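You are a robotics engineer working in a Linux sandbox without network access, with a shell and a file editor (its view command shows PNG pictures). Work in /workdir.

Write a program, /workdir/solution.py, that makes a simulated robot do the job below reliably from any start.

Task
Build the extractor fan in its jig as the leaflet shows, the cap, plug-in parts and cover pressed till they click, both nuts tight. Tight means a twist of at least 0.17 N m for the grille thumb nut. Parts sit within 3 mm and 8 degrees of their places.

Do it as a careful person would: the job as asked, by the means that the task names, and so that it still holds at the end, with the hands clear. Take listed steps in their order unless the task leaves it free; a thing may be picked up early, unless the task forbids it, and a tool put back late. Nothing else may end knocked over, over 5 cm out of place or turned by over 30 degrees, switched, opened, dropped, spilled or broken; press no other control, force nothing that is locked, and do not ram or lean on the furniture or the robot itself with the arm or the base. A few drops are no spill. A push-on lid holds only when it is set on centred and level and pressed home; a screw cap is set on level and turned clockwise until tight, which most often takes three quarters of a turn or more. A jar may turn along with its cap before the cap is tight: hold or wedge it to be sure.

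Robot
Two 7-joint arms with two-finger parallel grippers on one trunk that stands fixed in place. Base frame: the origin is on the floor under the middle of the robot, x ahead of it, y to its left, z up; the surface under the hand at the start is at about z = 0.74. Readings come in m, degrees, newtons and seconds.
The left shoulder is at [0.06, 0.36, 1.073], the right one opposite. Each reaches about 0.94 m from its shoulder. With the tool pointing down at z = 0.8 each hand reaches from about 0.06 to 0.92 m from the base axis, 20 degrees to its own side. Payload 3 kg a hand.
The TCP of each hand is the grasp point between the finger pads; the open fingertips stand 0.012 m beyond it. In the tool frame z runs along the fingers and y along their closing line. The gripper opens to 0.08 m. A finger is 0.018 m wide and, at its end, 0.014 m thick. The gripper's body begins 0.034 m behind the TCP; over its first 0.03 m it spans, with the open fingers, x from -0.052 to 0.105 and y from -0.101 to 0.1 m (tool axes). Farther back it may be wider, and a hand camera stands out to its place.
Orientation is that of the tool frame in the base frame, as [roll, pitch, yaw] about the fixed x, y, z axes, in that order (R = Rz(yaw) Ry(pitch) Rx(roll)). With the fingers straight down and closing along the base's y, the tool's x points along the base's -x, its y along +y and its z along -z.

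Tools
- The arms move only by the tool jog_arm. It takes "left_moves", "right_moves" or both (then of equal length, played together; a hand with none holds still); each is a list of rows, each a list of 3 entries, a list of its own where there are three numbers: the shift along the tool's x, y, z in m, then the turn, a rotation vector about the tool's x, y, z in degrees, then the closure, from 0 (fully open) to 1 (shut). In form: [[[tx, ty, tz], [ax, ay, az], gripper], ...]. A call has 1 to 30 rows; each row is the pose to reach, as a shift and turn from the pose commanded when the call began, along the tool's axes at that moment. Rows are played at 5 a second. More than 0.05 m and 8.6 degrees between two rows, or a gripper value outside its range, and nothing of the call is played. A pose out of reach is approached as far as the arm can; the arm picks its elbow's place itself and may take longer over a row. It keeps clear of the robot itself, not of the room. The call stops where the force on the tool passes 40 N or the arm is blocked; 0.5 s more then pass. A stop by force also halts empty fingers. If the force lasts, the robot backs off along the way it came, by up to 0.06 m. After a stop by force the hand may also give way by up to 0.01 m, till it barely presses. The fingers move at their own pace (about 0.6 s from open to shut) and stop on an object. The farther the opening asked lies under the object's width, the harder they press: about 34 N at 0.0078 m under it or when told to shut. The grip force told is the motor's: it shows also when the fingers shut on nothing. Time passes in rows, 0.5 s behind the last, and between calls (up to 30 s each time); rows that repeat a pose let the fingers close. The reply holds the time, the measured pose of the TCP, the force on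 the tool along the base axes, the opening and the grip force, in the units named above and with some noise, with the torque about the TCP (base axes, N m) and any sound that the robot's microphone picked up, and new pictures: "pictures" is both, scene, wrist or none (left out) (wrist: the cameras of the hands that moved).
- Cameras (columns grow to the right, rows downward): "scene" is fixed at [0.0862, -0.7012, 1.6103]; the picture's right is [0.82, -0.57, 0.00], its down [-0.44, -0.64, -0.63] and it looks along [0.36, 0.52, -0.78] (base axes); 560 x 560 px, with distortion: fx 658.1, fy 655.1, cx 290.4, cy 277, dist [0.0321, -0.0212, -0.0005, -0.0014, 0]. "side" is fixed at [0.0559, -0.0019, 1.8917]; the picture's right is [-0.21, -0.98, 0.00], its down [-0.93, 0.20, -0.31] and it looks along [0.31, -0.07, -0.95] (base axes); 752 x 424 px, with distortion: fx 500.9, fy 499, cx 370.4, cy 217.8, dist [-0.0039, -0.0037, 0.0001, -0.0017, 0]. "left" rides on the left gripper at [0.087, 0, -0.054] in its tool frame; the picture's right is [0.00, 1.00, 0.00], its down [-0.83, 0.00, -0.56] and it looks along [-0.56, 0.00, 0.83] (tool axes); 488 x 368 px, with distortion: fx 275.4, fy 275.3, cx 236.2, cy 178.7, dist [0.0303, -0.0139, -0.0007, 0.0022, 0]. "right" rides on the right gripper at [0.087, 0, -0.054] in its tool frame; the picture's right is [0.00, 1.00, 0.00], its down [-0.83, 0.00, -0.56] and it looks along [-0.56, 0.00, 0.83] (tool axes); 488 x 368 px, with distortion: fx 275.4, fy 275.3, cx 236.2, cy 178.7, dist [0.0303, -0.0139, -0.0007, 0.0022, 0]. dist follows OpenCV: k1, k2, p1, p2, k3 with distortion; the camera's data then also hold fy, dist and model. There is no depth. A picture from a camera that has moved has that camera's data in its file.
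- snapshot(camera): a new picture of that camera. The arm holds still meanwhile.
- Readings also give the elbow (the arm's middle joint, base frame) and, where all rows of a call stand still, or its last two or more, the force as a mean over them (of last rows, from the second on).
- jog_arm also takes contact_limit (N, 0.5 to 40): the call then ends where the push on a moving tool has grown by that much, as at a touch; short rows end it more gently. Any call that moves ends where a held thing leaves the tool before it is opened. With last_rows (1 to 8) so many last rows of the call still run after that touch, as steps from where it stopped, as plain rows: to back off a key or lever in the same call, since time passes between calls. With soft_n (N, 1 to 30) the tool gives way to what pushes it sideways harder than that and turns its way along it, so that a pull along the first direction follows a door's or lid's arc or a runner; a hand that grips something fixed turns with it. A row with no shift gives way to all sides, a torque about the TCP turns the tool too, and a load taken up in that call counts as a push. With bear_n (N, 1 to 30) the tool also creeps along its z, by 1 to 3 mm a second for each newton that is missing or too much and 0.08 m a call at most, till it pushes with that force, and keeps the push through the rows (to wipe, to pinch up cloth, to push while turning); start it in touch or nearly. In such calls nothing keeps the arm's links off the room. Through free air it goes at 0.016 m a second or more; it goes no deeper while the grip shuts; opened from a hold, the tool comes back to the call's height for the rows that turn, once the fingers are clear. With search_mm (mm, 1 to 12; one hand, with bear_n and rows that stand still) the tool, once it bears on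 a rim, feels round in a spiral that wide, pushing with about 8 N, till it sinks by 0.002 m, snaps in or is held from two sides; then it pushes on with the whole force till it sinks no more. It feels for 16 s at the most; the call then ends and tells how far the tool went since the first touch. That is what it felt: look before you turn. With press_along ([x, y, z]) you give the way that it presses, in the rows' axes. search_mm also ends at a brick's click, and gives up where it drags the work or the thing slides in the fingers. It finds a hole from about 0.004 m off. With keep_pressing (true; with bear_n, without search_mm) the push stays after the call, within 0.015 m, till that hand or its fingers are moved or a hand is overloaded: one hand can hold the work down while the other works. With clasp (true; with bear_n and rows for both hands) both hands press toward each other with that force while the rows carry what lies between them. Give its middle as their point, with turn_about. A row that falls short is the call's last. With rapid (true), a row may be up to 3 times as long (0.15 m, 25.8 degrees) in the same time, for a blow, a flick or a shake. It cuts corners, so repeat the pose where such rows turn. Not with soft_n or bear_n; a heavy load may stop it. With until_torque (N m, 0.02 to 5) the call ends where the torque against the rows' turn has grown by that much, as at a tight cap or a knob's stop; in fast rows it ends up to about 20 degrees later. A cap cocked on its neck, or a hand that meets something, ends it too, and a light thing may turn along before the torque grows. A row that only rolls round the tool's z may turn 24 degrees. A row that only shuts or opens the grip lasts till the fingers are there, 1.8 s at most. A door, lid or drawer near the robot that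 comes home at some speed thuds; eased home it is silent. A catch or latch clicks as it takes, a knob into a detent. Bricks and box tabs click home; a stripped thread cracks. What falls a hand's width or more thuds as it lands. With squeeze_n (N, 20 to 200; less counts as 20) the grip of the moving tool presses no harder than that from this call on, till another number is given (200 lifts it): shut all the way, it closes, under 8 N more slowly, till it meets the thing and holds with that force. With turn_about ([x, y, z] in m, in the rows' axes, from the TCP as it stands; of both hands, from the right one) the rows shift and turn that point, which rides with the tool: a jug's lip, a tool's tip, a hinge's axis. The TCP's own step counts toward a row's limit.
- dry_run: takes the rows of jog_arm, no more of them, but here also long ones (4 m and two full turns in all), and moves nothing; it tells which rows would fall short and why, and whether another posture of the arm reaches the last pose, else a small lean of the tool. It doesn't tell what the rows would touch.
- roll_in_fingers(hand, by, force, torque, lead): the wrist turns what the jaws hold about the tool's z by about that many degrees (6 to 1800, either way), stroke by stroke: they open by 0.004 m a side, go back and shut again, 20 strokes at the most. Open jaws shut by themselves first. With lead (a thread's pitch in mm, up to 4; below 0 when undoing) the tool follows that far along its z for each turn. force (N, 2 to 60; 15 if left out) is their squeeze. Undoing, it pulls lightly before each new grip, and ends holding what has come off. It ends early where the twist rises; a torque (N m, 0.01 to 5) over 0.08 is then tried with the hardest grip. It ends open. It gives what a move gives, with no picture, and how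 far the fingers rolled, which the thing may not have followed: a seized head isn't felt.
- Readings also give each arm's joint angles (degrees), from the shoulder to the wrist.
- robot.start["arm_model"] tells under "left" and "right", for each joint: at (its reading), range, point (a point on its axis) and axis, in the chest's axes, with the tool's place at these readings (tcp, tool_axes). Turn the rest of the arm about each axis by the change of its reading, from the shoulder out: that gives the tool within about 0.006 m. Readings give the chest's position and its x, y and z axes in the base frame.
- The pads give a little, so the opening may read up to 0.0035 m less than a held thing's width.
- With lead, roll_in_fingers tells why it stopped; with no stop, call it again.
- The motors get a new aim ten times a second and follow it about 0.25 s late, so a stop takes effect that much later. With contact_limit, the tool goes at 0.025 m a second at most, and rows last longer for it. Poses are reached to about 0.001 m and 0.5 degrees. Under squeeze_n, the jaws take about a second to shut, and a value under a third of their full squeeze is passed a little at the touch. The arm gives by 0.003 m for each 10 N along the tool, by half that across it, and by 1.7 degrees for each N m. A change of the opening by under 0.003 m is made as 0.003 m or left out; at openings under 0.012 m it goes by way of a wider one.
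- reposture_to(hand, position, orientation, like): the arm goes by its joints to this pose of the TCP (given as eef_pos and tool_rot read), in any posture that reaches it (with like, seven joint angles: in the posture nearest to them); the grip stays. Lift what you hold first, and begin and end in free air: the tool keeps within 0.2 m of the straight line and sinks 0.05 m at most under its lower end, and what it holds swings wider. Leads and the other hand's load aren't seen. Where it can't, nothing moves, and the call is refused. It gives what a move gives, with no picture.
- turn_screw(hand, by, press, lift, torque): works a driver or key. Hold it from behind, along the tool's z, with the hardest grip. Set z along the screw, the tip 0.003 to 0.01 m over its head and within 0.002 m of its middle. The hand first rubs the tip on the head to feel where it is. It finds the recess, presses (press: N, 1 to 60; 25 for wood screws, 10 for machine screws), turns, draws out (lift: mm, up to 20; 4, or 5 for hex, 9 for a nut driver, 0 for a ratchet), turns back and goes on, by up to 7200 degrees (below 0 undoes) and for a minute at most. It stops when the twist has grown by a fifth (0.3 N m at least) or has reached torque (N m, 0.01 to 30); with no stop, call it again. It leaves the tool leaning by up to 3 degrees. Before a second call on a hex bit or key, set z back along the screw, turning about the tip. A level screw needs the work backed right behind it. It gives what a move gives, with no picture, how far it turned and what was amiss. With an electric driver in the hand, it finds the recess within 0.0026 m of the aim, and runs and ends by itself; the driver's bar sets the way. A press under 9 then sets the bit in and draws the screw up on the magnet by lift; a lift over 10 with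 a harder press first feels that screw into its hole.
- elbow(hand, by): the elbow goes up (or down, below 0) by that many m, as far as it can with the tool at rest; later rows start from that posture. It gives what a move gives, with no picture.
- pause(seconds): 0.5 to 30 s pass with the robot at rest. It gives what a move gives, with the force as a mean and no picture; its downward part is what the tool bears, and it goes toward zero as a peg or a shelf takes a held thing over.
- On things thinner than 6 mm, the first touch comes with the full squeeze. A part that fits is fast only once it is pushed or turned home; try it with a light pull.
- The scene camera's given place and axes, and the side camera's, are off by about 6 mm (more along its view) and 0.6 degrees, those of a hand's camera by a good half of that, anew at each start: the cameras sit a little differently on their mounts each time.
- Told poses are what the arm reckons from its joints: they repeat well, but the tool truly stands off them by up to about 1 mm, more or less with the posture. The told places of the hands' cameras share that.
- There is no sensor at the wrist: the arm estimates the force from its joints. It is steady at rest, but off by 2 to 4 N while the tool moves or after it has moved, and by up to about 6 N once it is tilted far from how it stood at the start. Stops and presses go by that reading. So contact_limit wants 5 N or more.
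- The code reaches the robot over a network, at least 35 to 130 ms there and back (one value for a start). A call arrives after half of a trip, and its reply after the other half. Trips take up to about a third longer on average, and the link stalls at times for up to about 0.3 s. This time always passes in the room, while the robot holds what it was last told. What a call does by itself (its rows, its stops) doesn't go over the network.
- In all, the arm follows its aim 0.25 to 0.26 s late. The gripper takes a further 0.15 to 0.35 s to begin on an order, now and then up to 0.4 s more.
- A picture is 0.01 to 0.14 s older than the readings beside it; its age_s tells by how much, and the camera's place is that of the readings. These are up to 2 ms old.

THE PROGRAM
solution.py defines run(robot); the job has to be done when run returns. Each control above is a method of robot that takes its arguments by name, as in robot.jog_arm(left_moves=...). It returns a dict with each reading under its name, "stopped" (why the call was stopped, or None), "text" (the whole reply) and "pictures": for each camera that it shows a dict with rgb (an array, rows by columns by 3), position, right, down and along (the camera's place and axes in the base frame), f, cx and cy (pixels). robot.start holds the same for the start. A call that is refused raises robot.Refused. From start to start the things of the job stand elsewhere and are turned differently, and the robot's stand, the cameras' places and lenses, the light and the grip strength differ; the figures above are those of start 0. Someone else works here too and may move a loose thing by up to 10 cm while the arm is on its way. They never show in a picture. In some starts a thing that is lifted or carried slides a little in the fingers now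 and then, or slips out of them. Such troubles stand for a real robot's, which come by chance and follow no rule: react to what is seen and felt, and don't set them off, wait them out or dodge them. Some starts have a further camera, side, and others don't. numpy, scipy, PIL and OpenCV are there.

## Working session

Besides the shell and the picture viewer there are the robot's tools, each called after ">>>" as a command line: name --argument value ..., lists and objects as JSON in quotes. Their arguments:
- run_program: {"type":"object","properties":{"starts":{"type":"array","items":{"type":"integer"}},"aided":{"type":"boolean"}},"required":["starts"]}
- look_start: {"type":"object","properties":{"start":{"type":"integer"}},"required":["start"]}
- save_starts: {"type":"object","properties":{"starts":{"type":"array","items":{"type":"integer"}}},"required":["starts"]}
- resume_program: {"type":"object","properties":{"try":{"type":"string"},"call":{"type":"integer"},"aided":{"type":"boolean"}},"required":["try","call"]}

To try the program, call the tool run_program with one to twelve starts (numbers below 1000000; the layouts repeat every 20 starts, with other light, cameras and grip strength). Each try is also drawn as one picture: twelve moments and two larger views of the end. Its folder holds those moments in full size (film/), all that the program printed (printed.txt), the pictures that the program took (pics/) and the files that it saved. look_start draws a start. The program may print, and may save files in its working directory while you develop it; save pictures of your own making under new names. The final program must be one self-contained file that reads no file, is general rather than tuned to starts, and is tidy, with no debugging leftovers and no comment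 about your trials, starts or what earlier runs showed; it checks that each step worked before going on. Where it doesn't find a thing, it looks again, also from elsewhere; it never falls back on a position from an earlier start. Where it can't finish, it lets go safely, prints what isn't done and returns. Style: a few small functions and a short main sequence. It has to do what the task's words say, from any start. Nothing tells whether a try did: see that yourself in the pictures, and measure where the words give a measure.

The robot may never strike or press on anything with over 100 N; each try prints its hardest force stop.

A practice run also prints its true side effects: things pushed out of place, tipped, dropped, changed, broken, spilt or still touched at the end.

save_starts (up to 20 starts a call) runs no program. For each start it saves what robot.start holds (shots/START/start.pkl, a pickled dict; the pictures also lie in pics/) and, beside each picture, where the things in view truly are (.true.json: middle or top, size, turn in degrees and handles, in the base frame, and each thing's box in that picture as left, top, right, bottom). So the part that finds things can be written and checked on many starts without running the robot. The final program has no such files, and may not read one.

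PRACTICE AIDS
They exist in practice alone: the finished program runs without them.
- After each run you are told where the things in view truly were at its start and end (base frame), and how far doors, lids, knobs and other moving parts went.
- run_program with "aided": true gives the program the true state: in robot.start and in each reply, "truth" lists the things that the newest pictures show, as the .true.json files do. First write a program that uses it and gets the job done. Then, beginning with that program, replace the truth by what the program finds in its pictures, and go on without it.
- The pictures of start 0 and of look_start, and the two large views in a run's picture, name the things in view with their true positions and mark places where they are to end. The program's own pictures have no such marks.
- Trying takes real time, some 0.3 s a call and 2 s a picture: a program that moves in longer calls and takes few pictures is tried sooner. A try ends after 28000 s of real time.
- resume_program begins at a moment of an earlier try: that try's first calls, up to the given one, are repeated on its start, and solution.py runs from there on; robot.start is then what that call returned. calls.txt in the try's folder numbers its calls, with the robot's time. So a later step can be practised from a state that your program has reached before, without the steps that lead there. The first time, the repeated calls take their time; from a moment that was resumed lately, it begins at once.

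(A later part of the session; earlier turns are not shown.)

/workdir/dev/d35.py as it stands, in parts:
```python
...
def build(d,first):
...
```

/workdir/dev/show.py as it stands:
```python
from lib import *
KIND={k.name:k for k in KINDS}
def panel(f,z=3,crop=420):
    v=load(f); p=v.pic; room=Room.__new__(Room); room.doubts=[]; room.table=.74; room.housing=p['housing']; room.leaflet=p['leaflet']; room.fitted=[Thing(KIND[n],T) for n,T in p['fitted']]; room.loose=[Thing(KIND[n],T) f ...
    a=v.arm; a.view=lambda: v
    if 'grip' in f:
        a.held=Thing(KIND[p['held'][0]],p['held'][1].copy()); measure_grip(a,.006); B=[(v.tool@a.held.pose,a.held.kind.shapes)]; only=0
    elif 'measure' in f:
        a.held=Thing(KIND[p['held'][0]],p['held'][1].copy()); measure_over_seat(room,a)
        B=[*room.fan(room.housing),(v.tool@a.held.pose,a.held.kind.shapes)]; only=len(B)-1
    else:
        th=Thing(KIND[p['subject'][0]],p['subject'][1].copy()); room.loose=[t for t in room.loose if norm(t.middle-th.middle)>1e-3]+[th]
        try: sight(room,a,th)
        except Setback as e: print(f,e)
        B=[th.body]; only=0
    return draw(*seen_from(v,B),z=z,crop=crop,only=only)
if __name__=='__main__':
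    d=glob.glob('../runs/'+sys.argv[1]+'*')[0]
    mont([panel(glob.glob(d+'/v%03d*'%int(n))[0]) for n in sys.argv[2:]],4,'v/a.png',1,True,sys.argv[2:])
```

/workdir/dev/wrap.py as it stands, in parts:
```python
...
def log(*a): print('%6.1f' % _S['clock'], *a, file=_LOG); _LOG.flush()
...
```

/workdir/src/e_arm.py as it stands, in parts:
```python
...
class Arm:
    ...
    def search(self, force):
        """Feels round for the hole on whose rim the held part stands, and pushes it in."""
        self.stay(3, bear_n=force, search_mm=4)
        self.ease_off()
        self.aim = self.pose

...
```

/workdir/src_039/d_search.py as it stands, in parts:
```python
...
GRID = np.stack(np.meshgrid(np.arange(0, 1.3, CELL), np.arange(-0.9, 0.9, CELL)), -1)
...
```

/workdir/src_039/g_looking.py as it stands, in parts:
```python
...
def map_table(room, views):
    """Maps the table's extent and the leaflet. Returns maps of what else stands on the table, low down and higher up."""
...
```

>>> run_program --starts '[191,192,193,194,195,196,197,198,199,200,201,202]' --aided false

```text
start 191: the program ran to its end; ended at 1272 s after 549 calls; force stops 0; side effects: none; picture: runs/040_start191/film.png
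truly, at the start (base frame, m): fan motor middle [0.499, 0.196, 0.775], turned -89.0 degrees; fan impeller middle [0.32, -0.01, 0.753], turned -121.0 degrees; capacitor middle [0.4, -0.4, 0.753], turned 100.0 degrees; grille spacer middle [0.591, -0.239, 0.755], turned -58.0 degrees; grille spacer middle [0.362, -0.328, 0.755], turned 68.0 degrees; fan grille middle [0.357, 0.256, 0.749], turned -96.0 degrees; shaft cap middle [0.489, 0.336, 0.747], turned 68.0 degrees; timer module middle [0.427, -0.209, 0.748], turned 40.0 degrees; damp sensor middle [0.47, -0.138, 0.748], turned -20.0 degrees; terminal block middle [0.594, -0.149, 0.747], turned 73.0 degrees; wiring cover middle [0.614, -0.385, 0.756], turned -99.0 degrees; grille thumb nut middle [0.371, -0.136, 0.747], turned 129.0 degrees; grille thumb nut middle [0.527, -0.19, 0.747], turned 59.0 degrees; fan housing middle [0.495, 0.0, 0.807], turned -90.0 degrees; extractor fan leaflet middle [0.787, -0.071, 0.873], turned -92.0 degrees
truly, at the end (base frame, m): fan motor middle [0.495, 0.024, 0.797], turned -147.0 degrees; fan impeller middle [0.495, 0.024, 0.81], turned -104.0 degrees; capacitor middle [0.508, -0.069, 0.826], turned 145.0 degrees; grille spacer middle [0.544, -0.025, 0.828], turned -45.0 degrees; grille spacer middle [0.447, 0.074, 0.828], turned 89.0 degrees; fan grille middle [0.495, 0.025, 0.852], turned -91.0 degrees; shaft cap middle [0.495, 0.024, 0.83], turned 41.0 degrees; timer module middle [0.449, -0.069, 0.825], turned 89.0 degrees; damp sensor middle [0.478, -0.069, 0.825], turned 1.0 degrees; terminal block middle [0.539, -0.069, 0.825], turned 90.0 degrees; wiring cover middle [0.494, -0.069, 0.829], turned -91.0 degrees; grille thumb nut middle [0.447, 0.074, 0.855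], turned 132.0 degrees; grille thumb nut middle [0.544, -0.025, 0.855], turned 62.0 degrees
Trying again: the timer module is not where it was.

start 192: the program ran to its end; ended at 1362 s after 664 calls; force stops 0; side effects: fn timer on the floor; picture: runs/040_start192/film.png
truly, at the start (base frame, m): fan motor middle [0.457, 0.115, 0.775], turned 130.0 degrees; fan impeller middle [0.454, 0.273, 0.753], turned -109.0 degrees; capacitor middle [0.357, -0.262, 0.753], turned -64.0 degrees; grille spacer middle [0.478, -0.303, 0.755], turned -93.0 degrees; grille spacer middle [0.633, -0.45, 0.755], turned 99.0 degrees; fan grille middle [0.619, 0.243, 0.749], turned 172.0 degrees; shaft cap middle [0.671, -0.018, 0.747], turned -52.0 degrees; timer module middle [0.397, -0.019, 0.748], turned 92.0 degrees; damp sensor middle [0.415, -0.234, 0.748], turned -139.0 degrees; terminal block middle [0.479, -0.238, 0.747], turned 53.0 degrees; wiring cover middle [0.724, -0.268, 0.756], turned -88.0 degrees; grille thumb nut middle [0.552, -0.217, 0.747], turned 116.0 degrees; grille thumb nut middle [0.436, -0.385, 0.747], turned 30.0 degrees; fan housing middle [0.545, -0.05, 0.807], turned -90.0 degrees; extractor fan leaflet middle [0.822, 0.045, 0.873], turned -91.0 degrees
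truly, at the end (base frame, m): fan motor middle [0.545, -0.026, 0.797], turned 162.0 degrees; fan impeller middle [0.545, -0.026, 0.81], turned -134.0 degrees; capacitor middle [0.357, -0.261, 0.753], turned -65.0 degrees; grille spacer middle [0.478, -0.303, 0.755], turned -93.0 degrees; grille spacer middle [0.633, -0.45, 0.755], turned 99.0 degrees; fan grille middle [0.619, 0.243, 0.749], turned 172.0 degrees; shaft cap middle [0.545, -0.026, 0.83], turned -66.0 degrees; timer module middle [0.605, -0.35, 0.008], turned -99.0 degrees; damp sensor middle [0.53, -0.119, 0.825], turned 89.0 degrees; terminal block middle [0.479, -0.238, 0.747], turned 53.0 degrees; wiring cover middle [0.724, -0.268, 0.756], turned -88.0 degrees; grille thumb nut middle [0.552, -0.217, 0.747], turned 116.0 degrees; grille thumb nut middle [0.436, -0.385, 0.747], turned 30.0 degrees
Trying again: the damp sensor is not where it was.
Trying again: the damp sensor slipped out of the fingers.
Trying again: the damp sensor was not found.
Trying again: the timer module slipped out of the fingers.
Trying again: the timer module was not found.
Trying again: the timer module was not found.
Trying again: the timer module was not found.
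Trying again: the timer module was not found.
Trying again: the timer module was not found.
Trying again: the timer module was not found.
Trying again: the timer module was not found.
Trying again: the timer module was not found.
Trying again: the timer module was not found.
Stopped: the timer module was not found. Not fitted: timer module, terminal block, capacitor, wiring cover, spacer, spacer, grille, thumb nut, thumb nut.

start 193: the program ran to its end; ended at 1424 s after 639 calls; force stops 0; side effects: none; picture: runs/040_start193/film.png
truly, at the start (base frame, m): fan motor middle [0.548, 0.112, 0.775], turned 54.0 degrees; fan impeller middle [0.421, 0.385, 0.753], turned -145.0 degrees; capacitor middle [0.309, -0.387, 0.753], turned -130.0 degrees; grille spacer middle [0.403, -0.31, 0.755], turned -169.0 degrees; grille spacer middle [0.311, -0.073, 0.755], turned -144.0 degrees; fan grille middle [0.584, 0.301, 0.749], turned -161.0 degrees; shaft cap middle [0.516, 0.193, 0.747], turned -154.0 degrees; timer module middle [0.609, -0.299, 0.748], turned -5.0 degrees; damp sensor middle [0.602, -0.216, 0.748], turned 53.0 degrees; terminal block middle [0.424, -0.221, 0.747], turned -118.0 degrees; wiring cover middle [0.416, -0.39, 0.756], turned -63.0 degrees; grille thumb nut middle [0.557, -0.316, 0.747], turned -4.0 degrees; grille thumb nut middle [0.613, -0.153, 0.747], turned 76.0 degrees; fan housing middle [0.495, -0.05, 0.807], turned -90.0 degrees; extractor fan leaflet middle [0.768, -0.118, 0.873], turned -92.0 degrees
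truly, at the end (base frame, m): fan motor middle [0.496, -0.024, 0.797], turned -10.0 degrees; fan impeller middle [0.495, -0.024, 0.81], turned 179.0 degrees; capacitor middle [0.51, -0.118, 0.826], turned -99.0 degrees; grille spacer middle [0.447, 0.024, 0.828], turned -154.0 degrees; grille spacer middle [0.544, -0.074, 0.828], turned -90.0 degrees; fan grille middle [0.496, -0.025, 0.852], turned 90.0 degrees; shaft cap middle [0.496, -0.024, 0.83], turned -173.0 degrees; timer module middle [0.451, -0.119, 0.825], turned 90.0 degrees; terminal block middle [0.541, -0.119, 0.825], turned -89.0 degrees; wiring cover middle [0.496, -0.119, 0.829], turned -90.0 degrees; grille thumb nut middle [0.447, 0.024, 0.855], turned 30.0 degrees; grille thumb nut middle [0.545, -0.074, 0.855], turned 141.0 degrees
Trying again: the thumb nut is not where it was.
Trying again: the terminal block slipped out of the fingers.

start 194: the program ran to its end; ended at 1259 s after 542 calls; force stops 0; side effects: none; picture: runs/040_start194/film.png
truly, at the start (base frame, m): fan motor middle [0.372, 0.18, 0.775], turned 127.0 degrees; fan impeller middle [0.398, 0.35, 0.753], turned 102.0 degrees; capacitor middle [0.612, -0.147, 0.753], turned -6.0 degrees; grille spacer middle [0.75, -0.123, 0.755], turned -168.0 degrees; grille spacer middle [0.589, -0.256, 0.755], turned 162.0 degrees; fan grille middle [0.529, 0.279, 0.749], turned 2.0 degrees; shaft cap middle [0.4, 0.104, 0.747], turned 36.0 degrees; timer module middle [0.685, 0.014, 0.748], turned -68.0 degrees; damp sensor middle [0.743, 0.036, 0.748], turned -84.0 degrees; terminal block middle [0.537, -0.265, 0.747], turned -163.0 degrees; wiring cover middle [0.397, -0.316, 0.756], turned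 -36.0 degrees; grille thumb nut middle [0.53, -0.092, 0.747], turned 106.0 degrees; grille thumb nut middle [0.605, -0.105, 0.747], turned -120.0 degrees; fan housing middle [0.545, 0.05, 0.807], turned -90.0 degrees; extractor fan leaflet middle [0.88, -0.017, 0.873], turned -87.0 degrees
truly, at the end (base frame, m): fan motor middle [0.545, 0.075, 0.797], turned 108.0 degrees; fan impeller middle [0.545, 0.075, 0.81], turned 74.0 degrees; capacitor middle [0.558, -0.019, 0.826], turned 54.0 degrees; grille spacer middle [0.593, 0.026, 0.828], turned -93.0 degrees; grille spacer middle [0.496, 0.124, 0.828], turned -168.0 degrees; fan grille middle [0.545, 0.076, 0.852], turned -91.0 degrees; shaft cap middle [0.545, 0.075, 0.83], turned 20.0 degrees; timer module middle [0.499, -0.019, 0.825], turned 90.0 degrees; damp sensor middle [0.528, -0.019, 0.825], turned -1.0 degrees; terminal block middle [0.589, -0.019, 0.825], turned -90.0 degrees; wiring cover middle [0.544, -0.019, 0.829], turned 90.0 degrees; grille thumb nut middle [0.496, 0.124, 0.855], turned 123.0 degrees; grille thumb nut middle [0.594, 0.026, 0.855], turned -116.0 degrees

start 195: the program ran to its end; ended at 253 s after 147 calls; force stops 0; side effects: none; picture: runs/040_start195/film.png
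truly, at the start (base frame, m): fan motor middle [0.396, -0.104, 0.775], turned 33.0 degrees; fan impeller middle [0.441, 0.283, 0.753], turned -157.0 degrees; capacitor middle [0.407, -0.018, 0.753], turned 22.0 degrees; grille spacer middle [0.365, -0.248, 0.755], turned 8.0 degrees; grille spacer middle [0.411, -0.314, 0.755], turned 23.0 degrees; fan grille middle [0.647, 0.199, 0.749], turned 175.0 degrees; shaft cap middle [0.365, 0.147, 0.747], turned -138.0 degrees; timer module middle [0.626, -0.444, 0.748], turned -175.0 degrees; damp sensor middle [0.673, -0.317, 0.748], turned -133.0 degrees; terminal block middle [0.501, -0.231, 0.747], turned -149.0 degrees; wiring cover middle [0.589, -0.269, 0.756], turned 19.0 degrees; grille thumb nut middle [0.683, -0.185, 0.747], turned 148.0 degrees; grille thumb nut middle [0.434, -0.264, 0.747], turned -152.0 degrees; fan housing middle [0.545, -0.05, 0.807], turned -90.0 degrees; extractor fan leaflet middle [0.852, -0.129, 0.873], turned -86.0 degrees
truly, at the end (base frame, m): fan motor middle [0.545, -0.025, 0.797], turned 51.0 degrees; fan impeller middle [0.545, -0.025, 0.81], turned -179.0 degrees; capacitor middle [0.407, -0.018, 0.753], turned 22.0 degrees; grille spacer middle [0.365, -0.248, 0.755], turned 8.0 degrees; grille spacer middle [0.411, -0.314, 0.755], turned 23.0 degrees; fan grille middle [0.647, 0.199, 0.749], turned 175.0 degrees; timer module middle [0.626, -0.444, 0.748], turned -175.0 degrees; damp sensor middle [0.673, -0.317, 0.748], turned -133.0 degrees; terminal block middle [0.501, -0.231, 0.747], turned -149.0 degrees; wiring cover middle [0.589, -0.269, 0.756], turned 19.0 degrees; grille thumb nut middle [0.683, -0.185, 0.747], turned 148.0 degrees; grille thumb nut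 middle [0.434, -0.264, 0.747], turned -152.0 degrees
Stopped: the shaft cap stands far too high. Not fitted: damp sensor, timer module, terminal block, capacitor, wiring cover, spacer, spacer, grille, thumb nut, thumb nut.

start 196: the program ran to its end; ended at 1211 s after 548 calls; force stops 1, the hardest at 40 N; side effects: none; picture: runs/040_start196/film.png
truly, at the start (base frame, m): fan motor middle [0.496, 0.162, 0.775], turned 9.0 degrees; fan impeller middle [0.594, 0.343, 0.753], turned -6.0 degrees; capacitor middle [0.567, -0.28, 0.753], turned 170.0 degrees; grille spacer middle [0.432, -0.306, 0.755], turned 74.0 degrees; grille spacer middle [0.401, -0.103, 0.755], turned 35.0 degrees; fan grille middle [0.746, 0.379, 0.749], turned 112.0 degrees; shaft cap middle [0.43, 0.088, 0.747], turned 176.0 degrees; timer module middle [0.582, -0.364, 0.748], turned -78.0 degrees; damp sensor middle [0.443, -0.191, 0.748], turned -121.0 degrees; terminal block middle [0.464, -0.103, 0.747], turned 31.0 degrees; wiring cover middle [0.811, -0.353, 0.756], turned 150.0 degrees; grille thumb nut middle [0.707, -0.084, 0.747], turned 137.0 degrees; grille thumb nut middle [0.627, -0.231, 0.747], turned 157.0 degrees; fan housing middle [0.595, 0.0, 0.807], turned -90.0 degrees; extractor fan leaflet middle [0.916, 0.032, 0.873], turned -96.0 degrees
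truly, at the end (base frame, m): fan motor middle [0.595, 0.025, 0.797], turned 24.0 degrees; fan impeller middle [0.595, 0.024, 0.81], turned -46.0 degrees; capacitor middle [0.608, -0.069, 0.826], turned -175.0 degrees; grille spacer middle [0.547, 0.074, 0.828], turned 102.0 degrees; grille spacer middle [0.644, -0.025, 0.828], turned 35.0 degrees; fan grille middle [0.595, 0.025, 0.852], turned 89.0 degrees; shaft cap middle [0.595, 0.025, 0.83], turned 160.0 degrees; timer module middle [0.549, -0.069, 0.825], turned -91.0 degrees; damp sensor middle [0.578, -0.069, 0.825], turned 90.0 degrees; terminal block middle [0.639, -0.07, 0.825], turned 89.0 degrees; wiring cover middle [0.594, -0.069, 0.829], turned 89.0 degrees; grille thumb nut middle [0.547, 0.074, 0.855], turned 140.0 degrees; grille thumb nut middle [0.644, -0.025, 0.855], turned 163.0 degrees

start 197: the program ran to its end; ended at 1145 s after 502 calls; force stops 0; side effects: none; picture: runs/040_start197/film.png
truly, at the start (base frame, m): fan motor middle [0.663, 0.098, 0.775], turned -39.0 degrees; fan impeller middle [0.434, 0.27, 0.753], turned 167.0 degrees; capacitor middle [0.58, -0.255, 0.753], turned 147.0 degrees; grille spacer middle [0.422, -0.251, 0.755], turned 47.0 degrees; grille spacer middle [0.66, -0.264, 0.755], turned -168.0 degrees; fan grille middle [0.622, 0.274, 0.749], turned 89.0 degrees; shaft cap middle [0.498, 0.127, 0.747], turned 7.0 degrees; timer module middle [0.567, -0.334, 0.748], turned 136.0 degrees; damp sensor middle [0.402, -0.438, 0.748], turned 72.0 degrees; terminal block middle [0.528, -0.447, 0.747], turned -44.0 degrees; wiring cover middle [0.62, -0.435, 0.756], turned -44.0 degrees; grille thumb nut middle [0.356, -0.072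, 0.747], turned -14.0 degrees; grille thumb nut middle [0.443, -0.334, 0.747], turned -146.0 degrees; fan housing middle [0.545, -0.05, 0.807], turned -90.0 degrees
truly, at the end (base frame, m): fan motor middle [0.546, -0.024, 0.797], turned -56.0 degrees; fan impeller middle [0.546, -0.024, 0.81], turned 136.0 degrees; capacitor middle [0.56, -0.119, 0.826], turned -168.0 degrees; grille spacer middle [0.497, 0.025, 0.828], turned 48.0 degrees; grille spacer middle [0.595, -0.074, 0.828], turned -153.0 degrees; fan grille middle [0.546, -0.025, 0.852], turned 90.0 degrees; shaft cap middle [0.546, -0.024, 0.83], turned 50.0 degrees; timer module middle [0.501, -0.119, 0.825], turned -90.0 degrees; damp sensor middle [0.53, -0.119, 0.825], turned 91.0 degrees; wiring cover middle [0.546, -0.119, 0.829], turned -90.0 degrees; grille thumb nut middle [0.595, -0.074, 0.855], turned 19.0 degrees; grille thumb nut middle [0.496, 0.024, 0.855], turned -129.0 degrees

start 198: the program ran to its end; ended at 1543 s after 598 calls; force stops 0; side effects: none; picture: runs/040_start198/film.png
truly, at the start (base frame, m): fan motor middle [0.426, 0.259, 0.775], turned 114.0 degrees; fan impeller middle [0.374, 0.393, 0.753], turned 59.0 degrees; capacitor middle [0.301, -0.242, 0.753], turned -85.0 degrees; grille spacer middle [0.581, -0.098, 0.755], turned 141.0 degrees; grille spacer middle [0.395, -0.417, 0.755], turned 108.0 degrees; fan grille middle [0.57, 0.425, 0.749], turned 84.0 degrees; shaft cap middle [0.631, 0.226, 0.747], turned 111.0 degrees; timer module middle [0.353, 0.089, 0.748], turned -72.0 degrees; damp sensor middle [0.534, -0.25, 0.748], turned 151.0 degrees; terminal block middle [0.662, -0.112, 0.747], turned -127.0 degrees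; wiring cover middle [0.429, -0.336, 0.756], turned -96.0 degrees; grille thumb nut middle [0.629, -0.051, 0.747], turned -71.0 degrees; grille thumb nut middle [0.353, -0.139, 0.747], turned -84.0 degrees; extractor fan leaflet middle [0.806, 0.168, 0.873], turned -101.0 degrees; fan housing middle [0.495, 0.05, 0.807], turned -90.0 degrees
truly, at the end (base frame, m): fan motor middle [0.495, 0.075, 0.797], turned 53.0 degrees; fan impeller middle [0.495, 0.074, 0.81], turned 1.0 degrees; capacitor middle [0.508, -0.019, 0.826], turned -55.0 degrees; grille spacer middle [0.543, 0.026, 0.828], turned 134.0 degrees; grille spacer middle [0.446, 0.125, 0.828], turned 169.0 degrees; fan grille middle [0.495, 0.075, 0.852], turned 89.0 degrees; shaft cap middle [0.495, 0.075, 0.83], turned 93.0 degrees; timer module middle [0.449, -0.019, 0.825], turned -90.0 degrees; damp sensor middle [0.478, -0.019, 0.825], turned -179.0 degrees; terminal block middle [0.539, -0.02, 0.825], turned -91.0 degrees; wiring cover middle [0.494, -0.019, 0.829], turned -91.0 degrees; grille thumb nut middle [0.544, 0.025, 0.855], turned -141.0 degrees; grille thumb nut middle [0.447, 0.124, 0.855], turned -86.0 degrees
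Trying again: the terminal block slipped out of the fingers.

start 199: the program ran to its end; ended at 1246 s after 535 calls; force stops 0; side effects: none; picture: runs/040_start199/film.png
truly, at the start (base frame, m): fan motor middle [0.685, 0.222, 0.775], turned 50.0 degrees; fan impeller middle [0.598, 0.357, 0.753], turned -128.0 degrees; capacitor middle [0.527, -0.193, 0.753], turned 174.0 degrees; grille spacer middle [0.808, -0.079, 0.755], turned -149.0 degrees; grille spacer middle [0.511, -0.12, 0.755], turned 142.0 degrees; fan grille middle [0.808, 0.381, 0.749], turned -9.0 degrees; shaft cap middle [0.458, 0.0, 0.747], turned -55.0 degrees; timer module middle [0.577, -0.33, 0.748], turned -140.0 degrees; damp sensor middle [0.468, -0.363, 0.748], turned -103.0 degrees; terminal block middle [0.582, -0.136, 0.747], turned -166.0 degrees; wiring cover middle [0.707, -0.174, 0.756], turned 27.0 degrees; grille thumb nut middle [0.504, -0.284, 0.747], turned 80.0 degrees; grille thumb nut middle [0.596, -0.391, 0.747], turned -63.0 degrees; fan housing middle [0.645, 0.05, 0.807], turned -90.0 degrees
truly, at the end (base frame, m): fan motor middle [0.645, 0.075, 0.797], turned -13.0 degrees; fan impeller middle [0.645, 0.075, 0.81], turned -161.0 degrees; capacitor middle [0.658, -0.019, 0.826], turned -172.0 degrees; grille spacer middle [0.694, 0.026, 0.828], turned -135.0 degrees; grille spacer middle [0.597, 0.125, 0.828], turned 157.0 degrees; fan grille middle [0.646, 0.075, 0.852], turned -91.0 degrees; shaft cap middle [0.645, 0.075, 0.83], turned -42.0 degrees; timer module middle [0.599, -0.018, 0.825], turned -91.0 degrees; damp sensor middle [0.628, -0.019, 0.825], turned 0.0 degrees; terminal block middle [0.689, -0.02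, 0.825], turned 88.0 degrees; wiring cover middle [0.644, -0.019, 0.829], turned 89.0 degrees; grille thumb nut middle [0.694, 0.025, 0.855], turned 89.0 degrees; grille thumb nut middle [0.597, 0.125, 0.855], turned -34.0 degrees
Trying again: the terminal block is not where it was.

start 200: the program ran to its end; ended at 1332 s after 578 calls; force stops 0; side effects: none; picture: runs/040_start200/film.png
truly, at the start (base frame, m): fan motor middle [0.355, 0.134, 0.775], turned 116.0 degrees; fan impeller middle [0.375, 0.336, 0.753], turned -141.0 degrees; capacitor middle [0.632, -0.143, 0.753], turned -119.0 degrees; grille spacer middle [0.303, -0.117, 0.755], turned -3.0 degrees; grille spacer middle [0.57, -0.196, 0.755], turned 55.0 degrees; fan grille middle [0.556, 0.337, 0.749], turned -54.0 degrees; shaft cap middle [0.341, 0.199, 0.747], turned 57.0 degrees; timer module middle [0.652, -0.037, 0.748], turned 90.0 degrees; damp sensor middle [0.37, -0.09, 0.748], turned -136.0 degrees; terminal block middle [0.437, -0.427, 0.747], turned 168.0 degrees; wiring cover middle [0.609, -0.407, 0.756], turned 69.0 degrees; grille thumb nut middle [0.482, -0.241, 0.747], turned -77.0 degrees; grille thumb nut middle [0.339, -0.185, 0.747], turned 18.0 degrees; fan housing middle [0.495, -0.05, 0.807], turned -90.0 degrees; extractor fan leaflet middle [0.799, -0.172, 0.873], turned -90.0 degrees
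truly, at the end (base frame, m): fan motor middle [0.495, -0.025, 0.797], turned 97.0 degrees; fan impeller middle [0.495, -0.025, 0.81], turned -180.0 degrees; capacitor middle [0.509, -0.119, 0.826], turned -74.0 degrees; grille spacer middle [0.447, 0.024, 0.828], turned 27.0 degrees; grille spacer middle [0.544, -0.074, 0.828], turned 79.0 degrees; fan grille middle [0.496, -0.025, 0.852], turned -91.0 degrees; shaft cap middle [0.495, -0.025, 0.83], turned 26.0 degrees; timer module middle [0.449, -0.119, 0.825], turned 91.0 degrees; damp sensor middle [0.478, -0.119, 0.825], turned -179.0 degrees; terminal block middle [0.539, -0.12, 0.825], turned -91.0 degrees; wiring cover middle [0.494, -0.119, 0.829], turned 90.0 degrees; grille thumb nut middle [0.544, -0.075, 0.855], turned 88.0 degrees; grille thumb nut middle [0.447, 0.024, 0.855], turned -81.0 degrees
Trying again: the damp sensor is not where it was.

start 201: the program ran to its end; ended at 1168 s after 521 calls; force stops 0; side effects: none; picture: runs/040_start201/film.png
truly, at the start (base frame, m): fan motor middle [0.448, 0.178, 0.775], turned 66.0 degrees; fan impeller middle [0.514, 0.332, 0.753], turned -25.0 degrees; capacitor middle [0.52, -0.308, 0.753], turned 145.0 degrees; grille spacer middle [0.399, -0.236, 0.755], turned -48.0 degrees; grille spacer middle [0.551, -0.237, 0.755], turned -151.0 degrees; fan grille middle [0.772, 0.249, 0.749], turned 28.0 degrees; shaft cap middle [0.581, 0.216, 0.747], turned -22.0 degrees; timer module middle [0.403, 0.055, 0.748], turned -4.0 degrees; damp sensor middle [0.723, -0.296, 0.748], turned 66.0 degrees; terminal block middle [0.595, -0.258, 0.747], turned 62.0 degrees; wiring cover middle [0.739, -0.013, 0.756], turned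 -160.0 degrees; grille thumb nut middle [0.433, -0.096, 0.747], turned -106.0 degrees; grille thumb nut middle [0.611, -0.204, 0.747], turned -39.0 degrees; fan housing middle [0.595, -0.05, 0.807], turned -90.0 degrees
truly, at the end (base frame, m): fan motor middle [0.596, -0.025, 0.797], turned 55.0 degrees; fan impeller middle [0.596, -0.026, 0.81], turned -49.0 degrees; capacitor middle [0.608, -0.12, 0.826], turned 160.0 degrees; grille spacer middle [0.547, 0.025, 0.828], turned -18.0 degrees; grille spacer middle [0.644, -0.075, 0.828], turned -136.0 degrees; fan grille middle [0.596, -0.025, 0.852], turned 89.0 degrees; shaft cap middle [0.596, -0.025, 0.83], turned -41.0 degrees; timer module middle [0.549, -0.119, 0.825], turned -91.0 degrees; damp sensor middle [0.578, -0.119, 0.825], turned 89.0 degrees; terminal block middle [0.639, -0.12, 0.825], turned 89.0 degrees; wiring cover middle [0.594, -0.119, 0.829], turned -91.0 degrees; grille thumb nut middle [0.547, 0.024, 0.855], turned -66.0 degrees; grille thumb nut middle [0.644, -0.075, 0.855], turned -38.0 degrees

start 202: the program ran to its end; ended at 1234 s after 520 calls; force stops 0; side effects: none; picture: runs/040_start202/film.png
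truly, at the start (base frame, m): fan motor middle [0.339, 0.156, 0.775], turned -42.0 degrees; fan impeller middle [0.355, 0.336, 0.753], turned -21.0 degrees; capacitor middle [0.452, -0.122, 0.753], turned 130.0 degrees; grille spacer middle [0.378, -0.091, 0.755], turned -44.0 degrees; grille spacer middle [0.447, -0.33, 0.755], turned -22.0 degrees; fan grille middle [0.501, 0.283, 0.749], turned -175.0 degrees; shaft cap middle [0.682, -0.057, 0.747], turned -164.0 degrees; timer module middle [0.299, -0.262, 0.748], turned 79.0 degrees; damp sensor middle [0.409, -0.166, 0.748], turned 107.0 degrees; terminal block middle [0.353, 0.056, 0.747], turned -30.0 degrees; wiring cover middle [0.615, -0.158, 0.756], turned -10.0 degrees; grille thumb nut middle [0.527, -0.113, 0.747], turned -5.0 degrees; grille thumb nut middle [0.327, -0.176, 0.747], turned 168.0 degrees; extractor fan leaflet middle [0.829, 0.083, 0.873], turned -90.0 degrees; fan housing middle [0.495, 0.05, 0.807], turned -90.0 degrees
truly, at the end (base frame, m): fan motor middle [0.494, 0.075, 0.797], turned -57.0 degrees; fan impeller middle [0.494, 0.074, 0.81], turned -65.0 degrees; capacitor middle [0.508, -0.02, 0.826], turned 84.0 degrees; grille spacer middle [0.543, 0.026, 0.828], turned -29.0 degrees; grille spacer middle [0.446, 0.124, 0.828], turned 23.0 degrees; fan grille middle [0.495, 0.075, 0.852], turned 90.0 degrees; shaft cap middle [0.494, 0.075, 0.83], turned 180.0 degrees; timer module middle [0.449, -0.019, 0.825], turned 89.0 degrees; damp sensor middle [0.478, -0.019, 0.825], turned 91.0 degrees; terminal block middle [0.539, -0.02, 0.825], turned -90.0 degrees; wiring cover middle [0.494, -0.019, 0.829], turned -90.0 degrees; grille thumb nut middle [0.544, 0.025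, 0.855], turned -3.0 degrees; grille thumb nut middle [0.446, 0.124, 0.855], turned -170.0 degrees
```

```bash
cd /workdir && sed -n '/PART shaft cap/,$p' runs/040_start195/log.txt | cut -c1-290 | sed 's/ miss \[[^]]*\]//; s/ q \[[^]]*\]//' | head -50; ls runs/040_start195/v*.pkl | tail -4
```

```text
 209.9 PART shaft cap
 210.8    . l follow<go<route              [543.8 -24.6 863.3] [179.9, 0.0, -179.9] w8.5 F [-0.6, -0.4, -0.9] 
 214.8    . l follow<route<park            [ 449.   538.9 1100.1] [-179.9, 0.1, -180.0] w8.5 F [0.4, 0.1, -1.3] 
 214.8 PLAN fetch 96 right [364.98 144.2  755.  ] twist -74 pitch -0 ease 1.00 bonus -0.00 then ease 1.00 twist -80
 219.5    . r follow<route<approach        [396.5 113.5 904.3] [-179.9, 0.1, -151.7] w28.9 F [1.1, 0.1, -1.6] 
 220.4    . r follow<route<approach        [365.2 143.9 894.5] [-179.9, 0.1, -150.1] w28.9 F [-0.4, -1.0, -1.3] 
 221.7    . r follow<go<route              [365.1 144.2 799.1] [-179.9, 0.0, -150.1] w28.9 F [1.1, -0.6, -1.2] 
 222.4    . r stay<view<sight              [365.3 143.9 799.2] [-179.9, 0.1, -150.1] w28.9 F [0.1, -0.3, -0.8] 
 222.4 SIGHT v031 shaft cap like 0.81 n 28 hits [1. 1.] up 1 moved [0.66 2.53] 
 225.2    . r follow<go<take               [366.5 146.7 779.6] [-180.0, 0.1, -150.2] w28.9 F [1.1, 0.3, -1.7] 
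 226.8    . r feel<take<fetch              [365.4 146.5 754. ] [-179.9, 0.0, -150.1] w28.9 F [1.0, -0.3, -1.1] 
 228.2    . r stay<set_fingers<take        [365.4 146.5 754.1] [-179.9, 0.0, -150.1] w19.0 F [1.1, -0.2, -0.9] 
 228.9    . r stay<view<measure_grip       [365.4 146.5 754.1] [-179.9, 0.0, -150.1] w19.0 F [1.0, -0.2, -0.8] 
 228.9 GRIP v032 shaft cap [-0.2   0.03  0.  ] hit 0.57 
 230.4    . r follow<go<route              [365.9 146.6 897.2] [-179.9, 0.0, -150.1] w19.0 F [2.1, 0.9, -2.1] 
 232.7    . r follow<route<set_in          [544.  -24.8 896.6] [-179.8, 0.0, -179.7] w19.0 F [0.3, 1.0, -1.1] 
 233.5    . r follow<go<route              [543.1 -24.3 857.5] [-179.8, 0.1, -179.7] w19.0 F [1.1, 1.5, -1.2] 
 234.3    . r stay<view<measure_over_seat  [543.1 -24.6 857.3] [-179.8, 0.0, -179.7] w19.0 F [1.4, 1.2, -1.2] 
 234.3 HAND v033 shaft cap housing [ 0.98 -0.83  0.    0.09] held [0.   0.09 0.55 0.   0.   0.  ] hits 0.81 0.71 
 235.3    . r follow<go<set_in             [544.4 -25.2 851.2] [-179.8, 0.0, -179.7] w19.0 F [0.7, 1.0, -0.1] 
 237.2    . r feel<set_in                  [544.6 -25.4 838.7] [-179.8, 0.0, -179.7] w19.0 F [1.1, 0.8, 0.2] stopped in row 6 (right hand): the force on the tool changed by as much as was asked; the commanded pose now lies on the row's lin
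 239.4    . r stay<bear<set_in             [546.  -24.6 834.6] [-179.9, 0.4, 179.9] w19.0 F [-4.1, -6.7, 29.9] heard: snap
 241.6    . r stay<bear<set_in             [546.  -24.6 834.6] [-179.9, 0.4, 179.9] w19.0 F [-3.9, -6.7, 29.9] 
 243.8    . r stay<ease_off<set_in         [545.4 -25.  834.7] [-180.0, 0.1, 179.9] w18.7 F [2.3, -1.0, 1.6] 
 245.2    . r stay<set_fingers<let_go      [544.5 -25.3 833.3] [-179.9, 0.0, 179.9] w26.9 F [1.8, 0.9, -3.9] 
 246.2    . r follow<go<press_home         [544.4 -25.4 859.6] [-179.9, 0.0, 179.9] w26.9 F [2.4, 1.8, -4.7] 
 247.4    . r stay<set_fingers<press_home  [544.4 -25.3 859.6] [-179.9, 0.0, 179.9] w26.9 F [2.2, 1.8, -2.6] 
 249.0    . r stay<set_fingers<let_go      [544.7 -25.5 860.4] [-179.9, 0.0, 179.9] w37.1 F [1.6, 1.7, -2.6] 
 249.0 HOME shaft cap clicked True
 249.0 SETBACK Stuck the shaft cap stands far too high
 249.8    . r follow<go<route              [544.7 -25.6 894.8] [-179.9, 0.0, 179.9] w37.1 F [1.1, 0.6, -2.8] 
 253.4    . r follow<route<park            [ 450.3 -540.7 1099.7] [-180.0, 0.1, 179.9] w37.1 F [1.7, 0.5, -2.2] 
 253.4 END 3
runs/040_start195/v030_measure_over_seat.pkl
runs/040_start195/v031_sight.pkl
runs/040_start195/v032_measure_grip.pkl
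runs/040_start195/v033_measure_over_seat.pkl
```

```bash
cd /workdir && grep -n -B14 -A1 "SETBACK.*timer module slipped" runs/040_start192/log.txt | cut -c1-400 | sed 's/ miss \[[^]]*\]//; s/ q \[[^]]*\]//'; grep -B5 "SETBACK.*sensor slipped" runs/040_start192/log.txt | cut -c1-400 | sed 's/ miss \[[^]]*\]//; s/ q \[[^]]*\]//'; grep -h "STOCK" runs/040_start192/log.txt | cut -c1-200 | head -5
```

```text
436- 699.5 PLAN fetch 2 right [425.74 184.75 756.5 ] twist -131 pitch -30 ease 0.69 bonus 0.00 
437- 704.4    . r follow<route<approach        [426.1 184.7 801.3] [179.9, 30.0, 149.9] w33.1 F [1.8, 0.3, -2.4] 
438- 705.2    . r stay<view<sight              [425.7 184.8 801.2] [180.0, 30.0, 150.1] w33.1 F [1.5, 0.6, -2.5] 
439- 705.2 SIGHT v087 timer module like 0.74 n 1 hits [0.92 0.87] up 0 moved [-0.52  0.35] 
440- 705.2 LETTER v087 timer module up 0 3.293
441- 706.1    . r follow<go<take               [425.7 185.2 782. ] [180.0, 30.0, 150.0] w33.1 F [1.7, -0.7, -1.2] 
442- 708.0    . r feel<take<fetch              [425.4 185.  755.9] [-179.9, 30.0, 149.6] w33.1 F [1.0, -0.4, -1.3] 
443- 709.6    . r stay<set_fingers<take        [425.3 185.  755.9] [180.0, 30.0, 149.6] w23.2 F [0.9, -0.4, -1.2] 
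444- 710.4    . r stay<view<measure_grip       [425.3 185.  755.9] [180.0, 30.0, 149.6] w23.2 F [1.0, -0.4, -1.2] 
445- 710.4 GRIP v088 timer module [-0.43  0.   -0.18] hit 0.97 
446- 710.4 PLAN set_down 320 right [ 503.99 -498.32  763.16] twist -118 pitch 52 ease 1.00 bonus -0.06 
447- 712.2    . r follow<go<route              [424.7 185.  906.1] [-179.9, 30.0, 149.7] w23.2 F [1.6, -0.8, -1.9] 
448- 716.8    . r follow<route<set_down        [ 562.3 -383.   906.5] [-179.8, -0.1, 101.8] w23.2 F [0.5, -2.0, -1.5] 
449- 718.5    . r follow<route<set_down        [ 503.1 -498.6  905.5] [-180.0, -13.5, 90.0] w0.0 F [0.4, -2.6, -1.7] heard: thud | stopped in row 6 (right hand): the held thing left the tool; the commanded pose is now the measured one
450: 718.5 SETBACK Setback the timer module slipped out of the fingers
451- 722.1    . r follow<route<park            [ 449.8 -539.6 1100.5] [-179.8, 0.2, 179.9] w0.0 F [0.5, -1.2, -1.3] heard: thud, thud
 402.8    . l stay<set_fingers<take        [ 403.2 -316.4  757. ] [-179.9, -20.1, -48.8] w23.2 F [0.3, 0.4, 0.0] 
 403.6    . l stay<view<measure_grip       [ 403.2 -316.4  757. ] [-179.9, -20.1, -48.8] w23.2 F [0.2, 0.3, 0.0] 
 403.6 GRIP v051 damp sensor [ 0.    0.   -0.26] hit 1.0 
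 403.6 PLAN set_down 430 left [574.79 395.31 757.05] twist -109 pitch 20 ease 1.00 bonus 3.27 
 405.9    . l follow<go<route              [ 403.2 -316.9  902.4] [-179.9, -20.1, -48.8] w0.0 F [0.5, 0.1, -1.4] heard: thud | stopped in row 4 (left hand): the held thing left the tool; the commanded pose is now the measured one
 405.9 SETBACK Setback the damp sensor slipped out of the fingers
 112.2 STOCK 13 clutter [] [('grille', 0.619, 0.242, 1), ('wiring cover', 0.724, -0.268, 1), ('impeller', 0.455, 0.272, 1), ('motor', 0.458, 0.114, 1), ('terminal block', 0.479, -0.239, 0), ('timer mo
 363.4 STOCK 10 clutter [] [('grille', 0.619, 0.242, 1), ('wiring cover', 0.724, -0.268, 1), ('terminal block', 0.479, -0.238, 0), ('timer module', 0.397, -0.019, 0), ('damp sensor', 0.404, -0.317, 0)
 470.2 STOCK 9 clutter [[0.34, -0.28]] [('grille', 0.619, 0.242, 1), ('wiring cover', 0.724, -0.268, 1), ('terminal block', 0.479, -0.238, 0), ('timer module', 0.397, -0.019, 0), ('thumb nut', 0.553, 
 545.8 STOCK 10 clutter [] [('grille', 0.619, 0.242, 1), ('wiring cover', 0.724, -0.268, 1), ('damp sensor', 0.343, -0.279, 0), ('terminal block', 0.479, -0.238, 0), ('timer module', 0.398, -0.019, 0)
 781.4 STOCK 8 clutter [] [('grille', 0.619, 0.243, 1), ('wiring cover', 0.724, -0.268, 1), ('terminal block', 0.479, -0.239, 0), ('thumb nut', 0.436, -0.385, 1), ('thumb nut', 0.552, -0.217, 1), ('ca
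```

View /workdir/runs/040_start192/film.png

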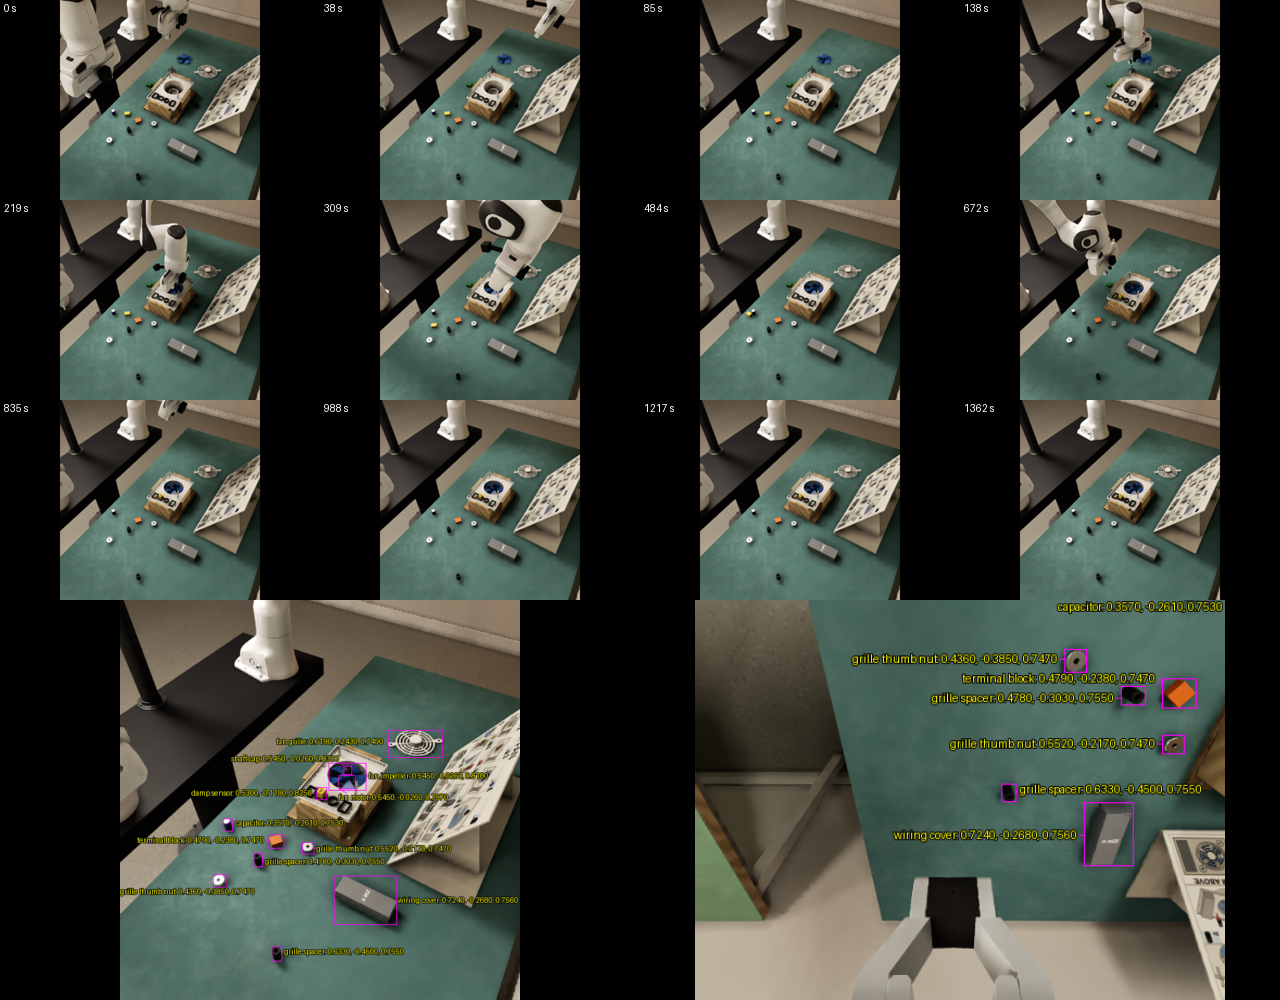

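```bash
cd /workdir/dev && cat d35.py | head -30; cat d33.py | head -30; cat > d51.py <<'EOF'
# set_fingers calls that left the width as it was; distances of carries
import re,glob,sys,numpy as np
n=0
for a in sys.argv[1:]:
  for f in sorted(glob.glob('../runs/%s*/log.txt'%a)):
    last={}; L=open(f).read().split('\n')
    for i,l in enumerate(L):
        m=re.search(r'^ *([\d.]+) +\. ([lr]) (\S+) +\[(.*?)\] \[(.*?)\] w([\d.]+)',l)
        if m:
            t,s,who,w=float(m.group(1)),m.group(2),m.group(3),float(m.group(6))
            if s in last and 'set_fingers' in last[s][2] and 'set_fingers' not in who and abs(w-last[s][1])>1.5 and 'left the tool' not in l and 'approach' not in who: print('late?',f[8:20],last[s],who,w)
            if 'set_fingers' in who:
                n+=1
                if abs(w-last[s][1])<1: print('still',f[8:20],t,who,w,round(t-last[s][0],1))
            last[s]=(t,w,who)
print(n)
EOF
python d51.py 030 031 033 037 040 | cut -c1-150 | head -40
```

```text
from show import *
# d35.py run:start:first [x y] -> solid map + patches of a survey
start=pickle.load(open('../shots/0/start.pkl','rb'))
def build(d,first):
    F=sorted(glob.glob(d+'/v*_look_over.pkl')); F2=[f for f in F if first<=int(f.split('/v')[-1][:3])<first+12]
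    nxt=sorted(glob.glob(d+'/v%03d*'%max(first+12,25))) or [F2[-1]]
    p=pickle.load(open(nxt[0],'rb')); room=Room(types.SimpleNamespace(start=start)); room.housing=p['housing']
    room.fitted=[Thing(KIND[n],T) for n,T in pickle.load(open(F2[0],'rb'))['fitted']]
    V=[load(f) for f in F2]
    if first==1:
        for f in sorted(glob.glob(d+'/v*'))[24:60]: load(f)
    return room,V
if __name__=='__main__':
    out=[]
    for arg in sys.argv[3:]:
        a=arg.split(':'); d=glob.glob('../runs/%s*%s'%(a[0],a[1]))[0]
        room,V=build(d,int(a[2]))
        solid,ext=carve(V,[v.features() for v in V],TABLE+9*MM)
        im=np.dstack([solid*90]*3).astype('u1')
        found=patches(map_table(room,V)[0])
        for k,p in enumerate(found):
            c=cells(p).round().astype(int); im[c[:,1],c[:,0]]=np.random.RandomState(k).randint(120,255,3)
        take_stock(room,V)
        print(len(room.loose),[ (c.mean(0)[:2].round(3).tolist(),len(c)) for c in room.clutter])
        c=cells([float(sys.argv[1]),float(sys.argv[2])])
        out.append(cv2.resize(cv2.getRectSubPix(im,(160,160),tuple(map(float,c.round()))),None,fx=3,fy=3,interpolation=cv2.INTER_NEAREST))
    mont(out,3,'v/a.png',1,True,sys.argv[3:])
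# in-hand changes between grip and seat (truth), and slips
import sys,glob,re,collections,numpy as np
Y=collections.defaultdict(list)
for a in sys.argv[1:]:
  for f in sorted(glob.glob('runs/%s*/log.txt'%a)):
    g=None; L=open(f).read().split('\n'); last=None
    for i,l in enumerate(L):
        m=re.search(r'\. [lr] (\S+) +\[(.*?)\] \[(.*?)\] w(\S+)',l)
        if m: last=(m.group(1),np.array(m.group(2).split(),float),np.array(m.group(3).split(','),float),float(l.split()[0]))
        m=re.search(r'GRIP v\d+ (.*?) \[.*err \[(.*?)\] yaw (\S+) tilt (\S+)',l)
        if m: g=(m.group(1),float(m.group(3))-last[2][2],last)
        m=re.search(r'HAND v\d+ (.*?) housing.*held \[(.*?)\] hits \S+ (\S+) err \[(.*?)\] yaw (\S+) tilt (\S+)',l)
        if m and g and g[0]==m.group(1):
            d=(float(m.group(5))-last[2][2]-g[1]+180)%360-180
            Y[g[0]].append((d,float(m.group(6)),float(m.group(3)))); g=None
        if 'SETBACK' in l and 'slipped' in l:
            name=re.search(r'the (.*) slipped',l).group(1)
            st=next((x for x in L[i:] if 'STOCK' in x),'')
            c=[np.array([float(u),float(v)]) for u,v in re.findall(r"\('%s', (\S+), (\S+), "%name,st)]
            d=min([np.linalg.norm(x-last[1][:2]/1e3) for x in c],default=-1)
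            print(f[5:8],f[14:17],'%-14s'%name,'%-26s'%last[0],'t+%.1f'%(last[3]-g[2][3] if g else -1),'at',last[1].round(),'from grip %.0f'%(np.linalg.norm((last[1]-g[2][1])[:2]) if g else -1),'pitch %.0f'%last[2][1],'landed %.0f mm off'%(d*1e3))
for k,v in Y.items():
    v=np.array(v); print('%-15s'%k,len(v),'yaw change',np.percentile(v[:,0],[0,10,50,90,100]).round(0),'tilt max',np.sort(v[:,1])[-3:],'hits',np.percentile(v[:,2],[0,10,50]).round(2))
still 031_start156 268.8 stay<set_fingers<let_go 19.8 2.3
late? 031_start156 (268.8, 19.8, 'stay<set_fingers<let_go') follow<go<press_home 27.6
still 040_start195 247.4 stay<set_fingers<press_home 26.9 1.2
2739
```

```bash
cd /workdir && python dev/d33.py 030 031 033 037 040 | grep landed | cut -c1-150; cd dev; cat > t_.py <<'EOF'
from d35 import *
for d in sorted(glob.glob('../runs/040_start19[1-6]')):
    room,V=build(d,1); map_table(room,V); P=GRID[room.extent]; print(d[-3:],P.min(0),P.max(0),room.leaflet[:2,3])
EOF
OMP_NUM_THREADS=1 python t_.py; rm t_.py
```

```text
030 139 damp sensor    follow<route<set_down      t+7.7 at [510. 280. 894.] from grip 575 pitch -14 landed -1000 mm off
030 143 terminal block follow<route<set_down      t+9.6 at [633. 521. 852.] from grip 598 pitch -20 landed 69 mm off
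030 143 grille         follow<go<route            t+1.4 at [531. 387. 888.] from grip 1 pitch 0 landed 1 mm off
030 147 timer module   follow<route<set_down      t+4.4 at [321. 114. 811.] from grip 69 pitch -0 landed 51 mm off
030 147 timer module   follow<route<set_down      t+6.4 at [322. 148. 811.] from grip 81 pitch 0 landed 54 mm off
030 147 capacitor      follow<route<set_in        t+7.5 at [486. -89. 884.] from grip 311 pitch 0 landed 72 mm off
031 149 impeller       follow<go<route            t+1.5 at [452. 118. 912.] from grip 1 pitch 0 landed 25 mm off
031 149 damp sensor    follow<go<route            t+1.5 at [ 655. -399.  811.] from grip 0 pitch 30 landed 4 mm off
031 149 damp sensor    follow<route<set_in        t+3.5 at [ 579. -120.  866.] from grip 284 pitch 0 landed 125 mm off
031 149 damp sensor    follow<route<set_in        t+3.7 at [ 579. -119.  866.] from grip 330 pitch 0 landed 89 mm off
031 151 damp sensor    follow<route<set_down      t+4.4 at [ 518. -352.  862.] from grip 212 pitch 0 landed 73 mm off
031 159 motor          follow<go<route            t+1.3 at [685. 223. 895.] from grip 1 pitch 0 landed 4 mm off
033 152 damp sensor    follow<route<set_down      t+4.3 at [ 529. -468.  811.] from grip 8 pitch -17 landed 70 mm off
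033 152 wiring cover   follow<route<set_in        t+2.6 at [ 604. -155.  887.] from grip 164 pitch -0 landed 156 mm off
033 164 motor          follow<go<route            t+1.2 at [479. 142. 894.] from grip 0 pitch 0 landed 2 mm off
033 165 timer module   follow<route<set_in        t+3.4 at [ 532. -100.  881.] from grip 297 pitch 0 landed 65 mm off
033 165 terminal block follow<route<set_in        t+2.9 at [ 657. -268.  895.] from grip 129 pitch 0 landed 49 mm off
033 165 wiring cover   follow<route<set_in        t+3.4 at [ 538. -190.  887.] from grip 191 pitch 0 landed 111 mm off
033 165 wiring cover   follow<go<route            t+1.3 at [ 505. -444.  887.] from grip 0 pitch 0 landed 26 mm off
033 168 damp sensor    follow<route<set_in        t+3.0 at [452. -95. 866.] from grip 98 pitch -0 landed 38 mm off
037 172 timer module   follow<route<set_down      t+5.6 at [528. 387. 812.] from grip 219 pitch -52 landed 29 mm off
037 174 damp sensor    follow<route<set_in        t+2.6 at [636. 293. 895.] from grip 154 pitch 0 landed 54 mm off
037 174 wiring cover   follow<go<route            t+1.2 at [ 398. -316.  887.] from grip 0 pitch 0 landed 6 mm off
037 174 thumb nut      follow<route<set_down      t+3.0 at [ 528. -208.  854.] from grip 112 pitch 30 landed -1000 mm off
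040 192 damp sensor    follow<go<route            t+-1.0 at [ 403. -317.  902.] from grip -1 pitch -20 landed -1000 mm off
040 192 timer module   follow<route<set_down      t+-1.0 at [ 503. -499.  906.] from grip -1 pitch -14 landed -1000 mm off
040 193 terminal block follow<route<set_in        t+-1.0 at [601.  60. 908.] from grip -1 pitch -0 landed 48 mm off
040 198 terminal block follow<route<set_in        t+-1.0 at [569. -74. 895.] from grip -1 pitch 0 landed 246 mm off
191 [ 0.26 -0.65] [0.95 0.65] [ 0.69 -0.07]
192 [ 0.31 -0.7 ] [0.99 0.6 ] [0.73 0.05]
193 [ 0.26 -0.7 ] [0.95 0.6 ] [ 0.67 -0.11]
194 [ 0.31 -0.6 ] [1.  0.7] [ 0.78 -0.02]
195 [ 0.31 -0.7 ] [1.  0.6] [ 0.75 -0.14]
196 [ 0.36 -0.65] [1.05 0.65] [0.82 0.04]
```

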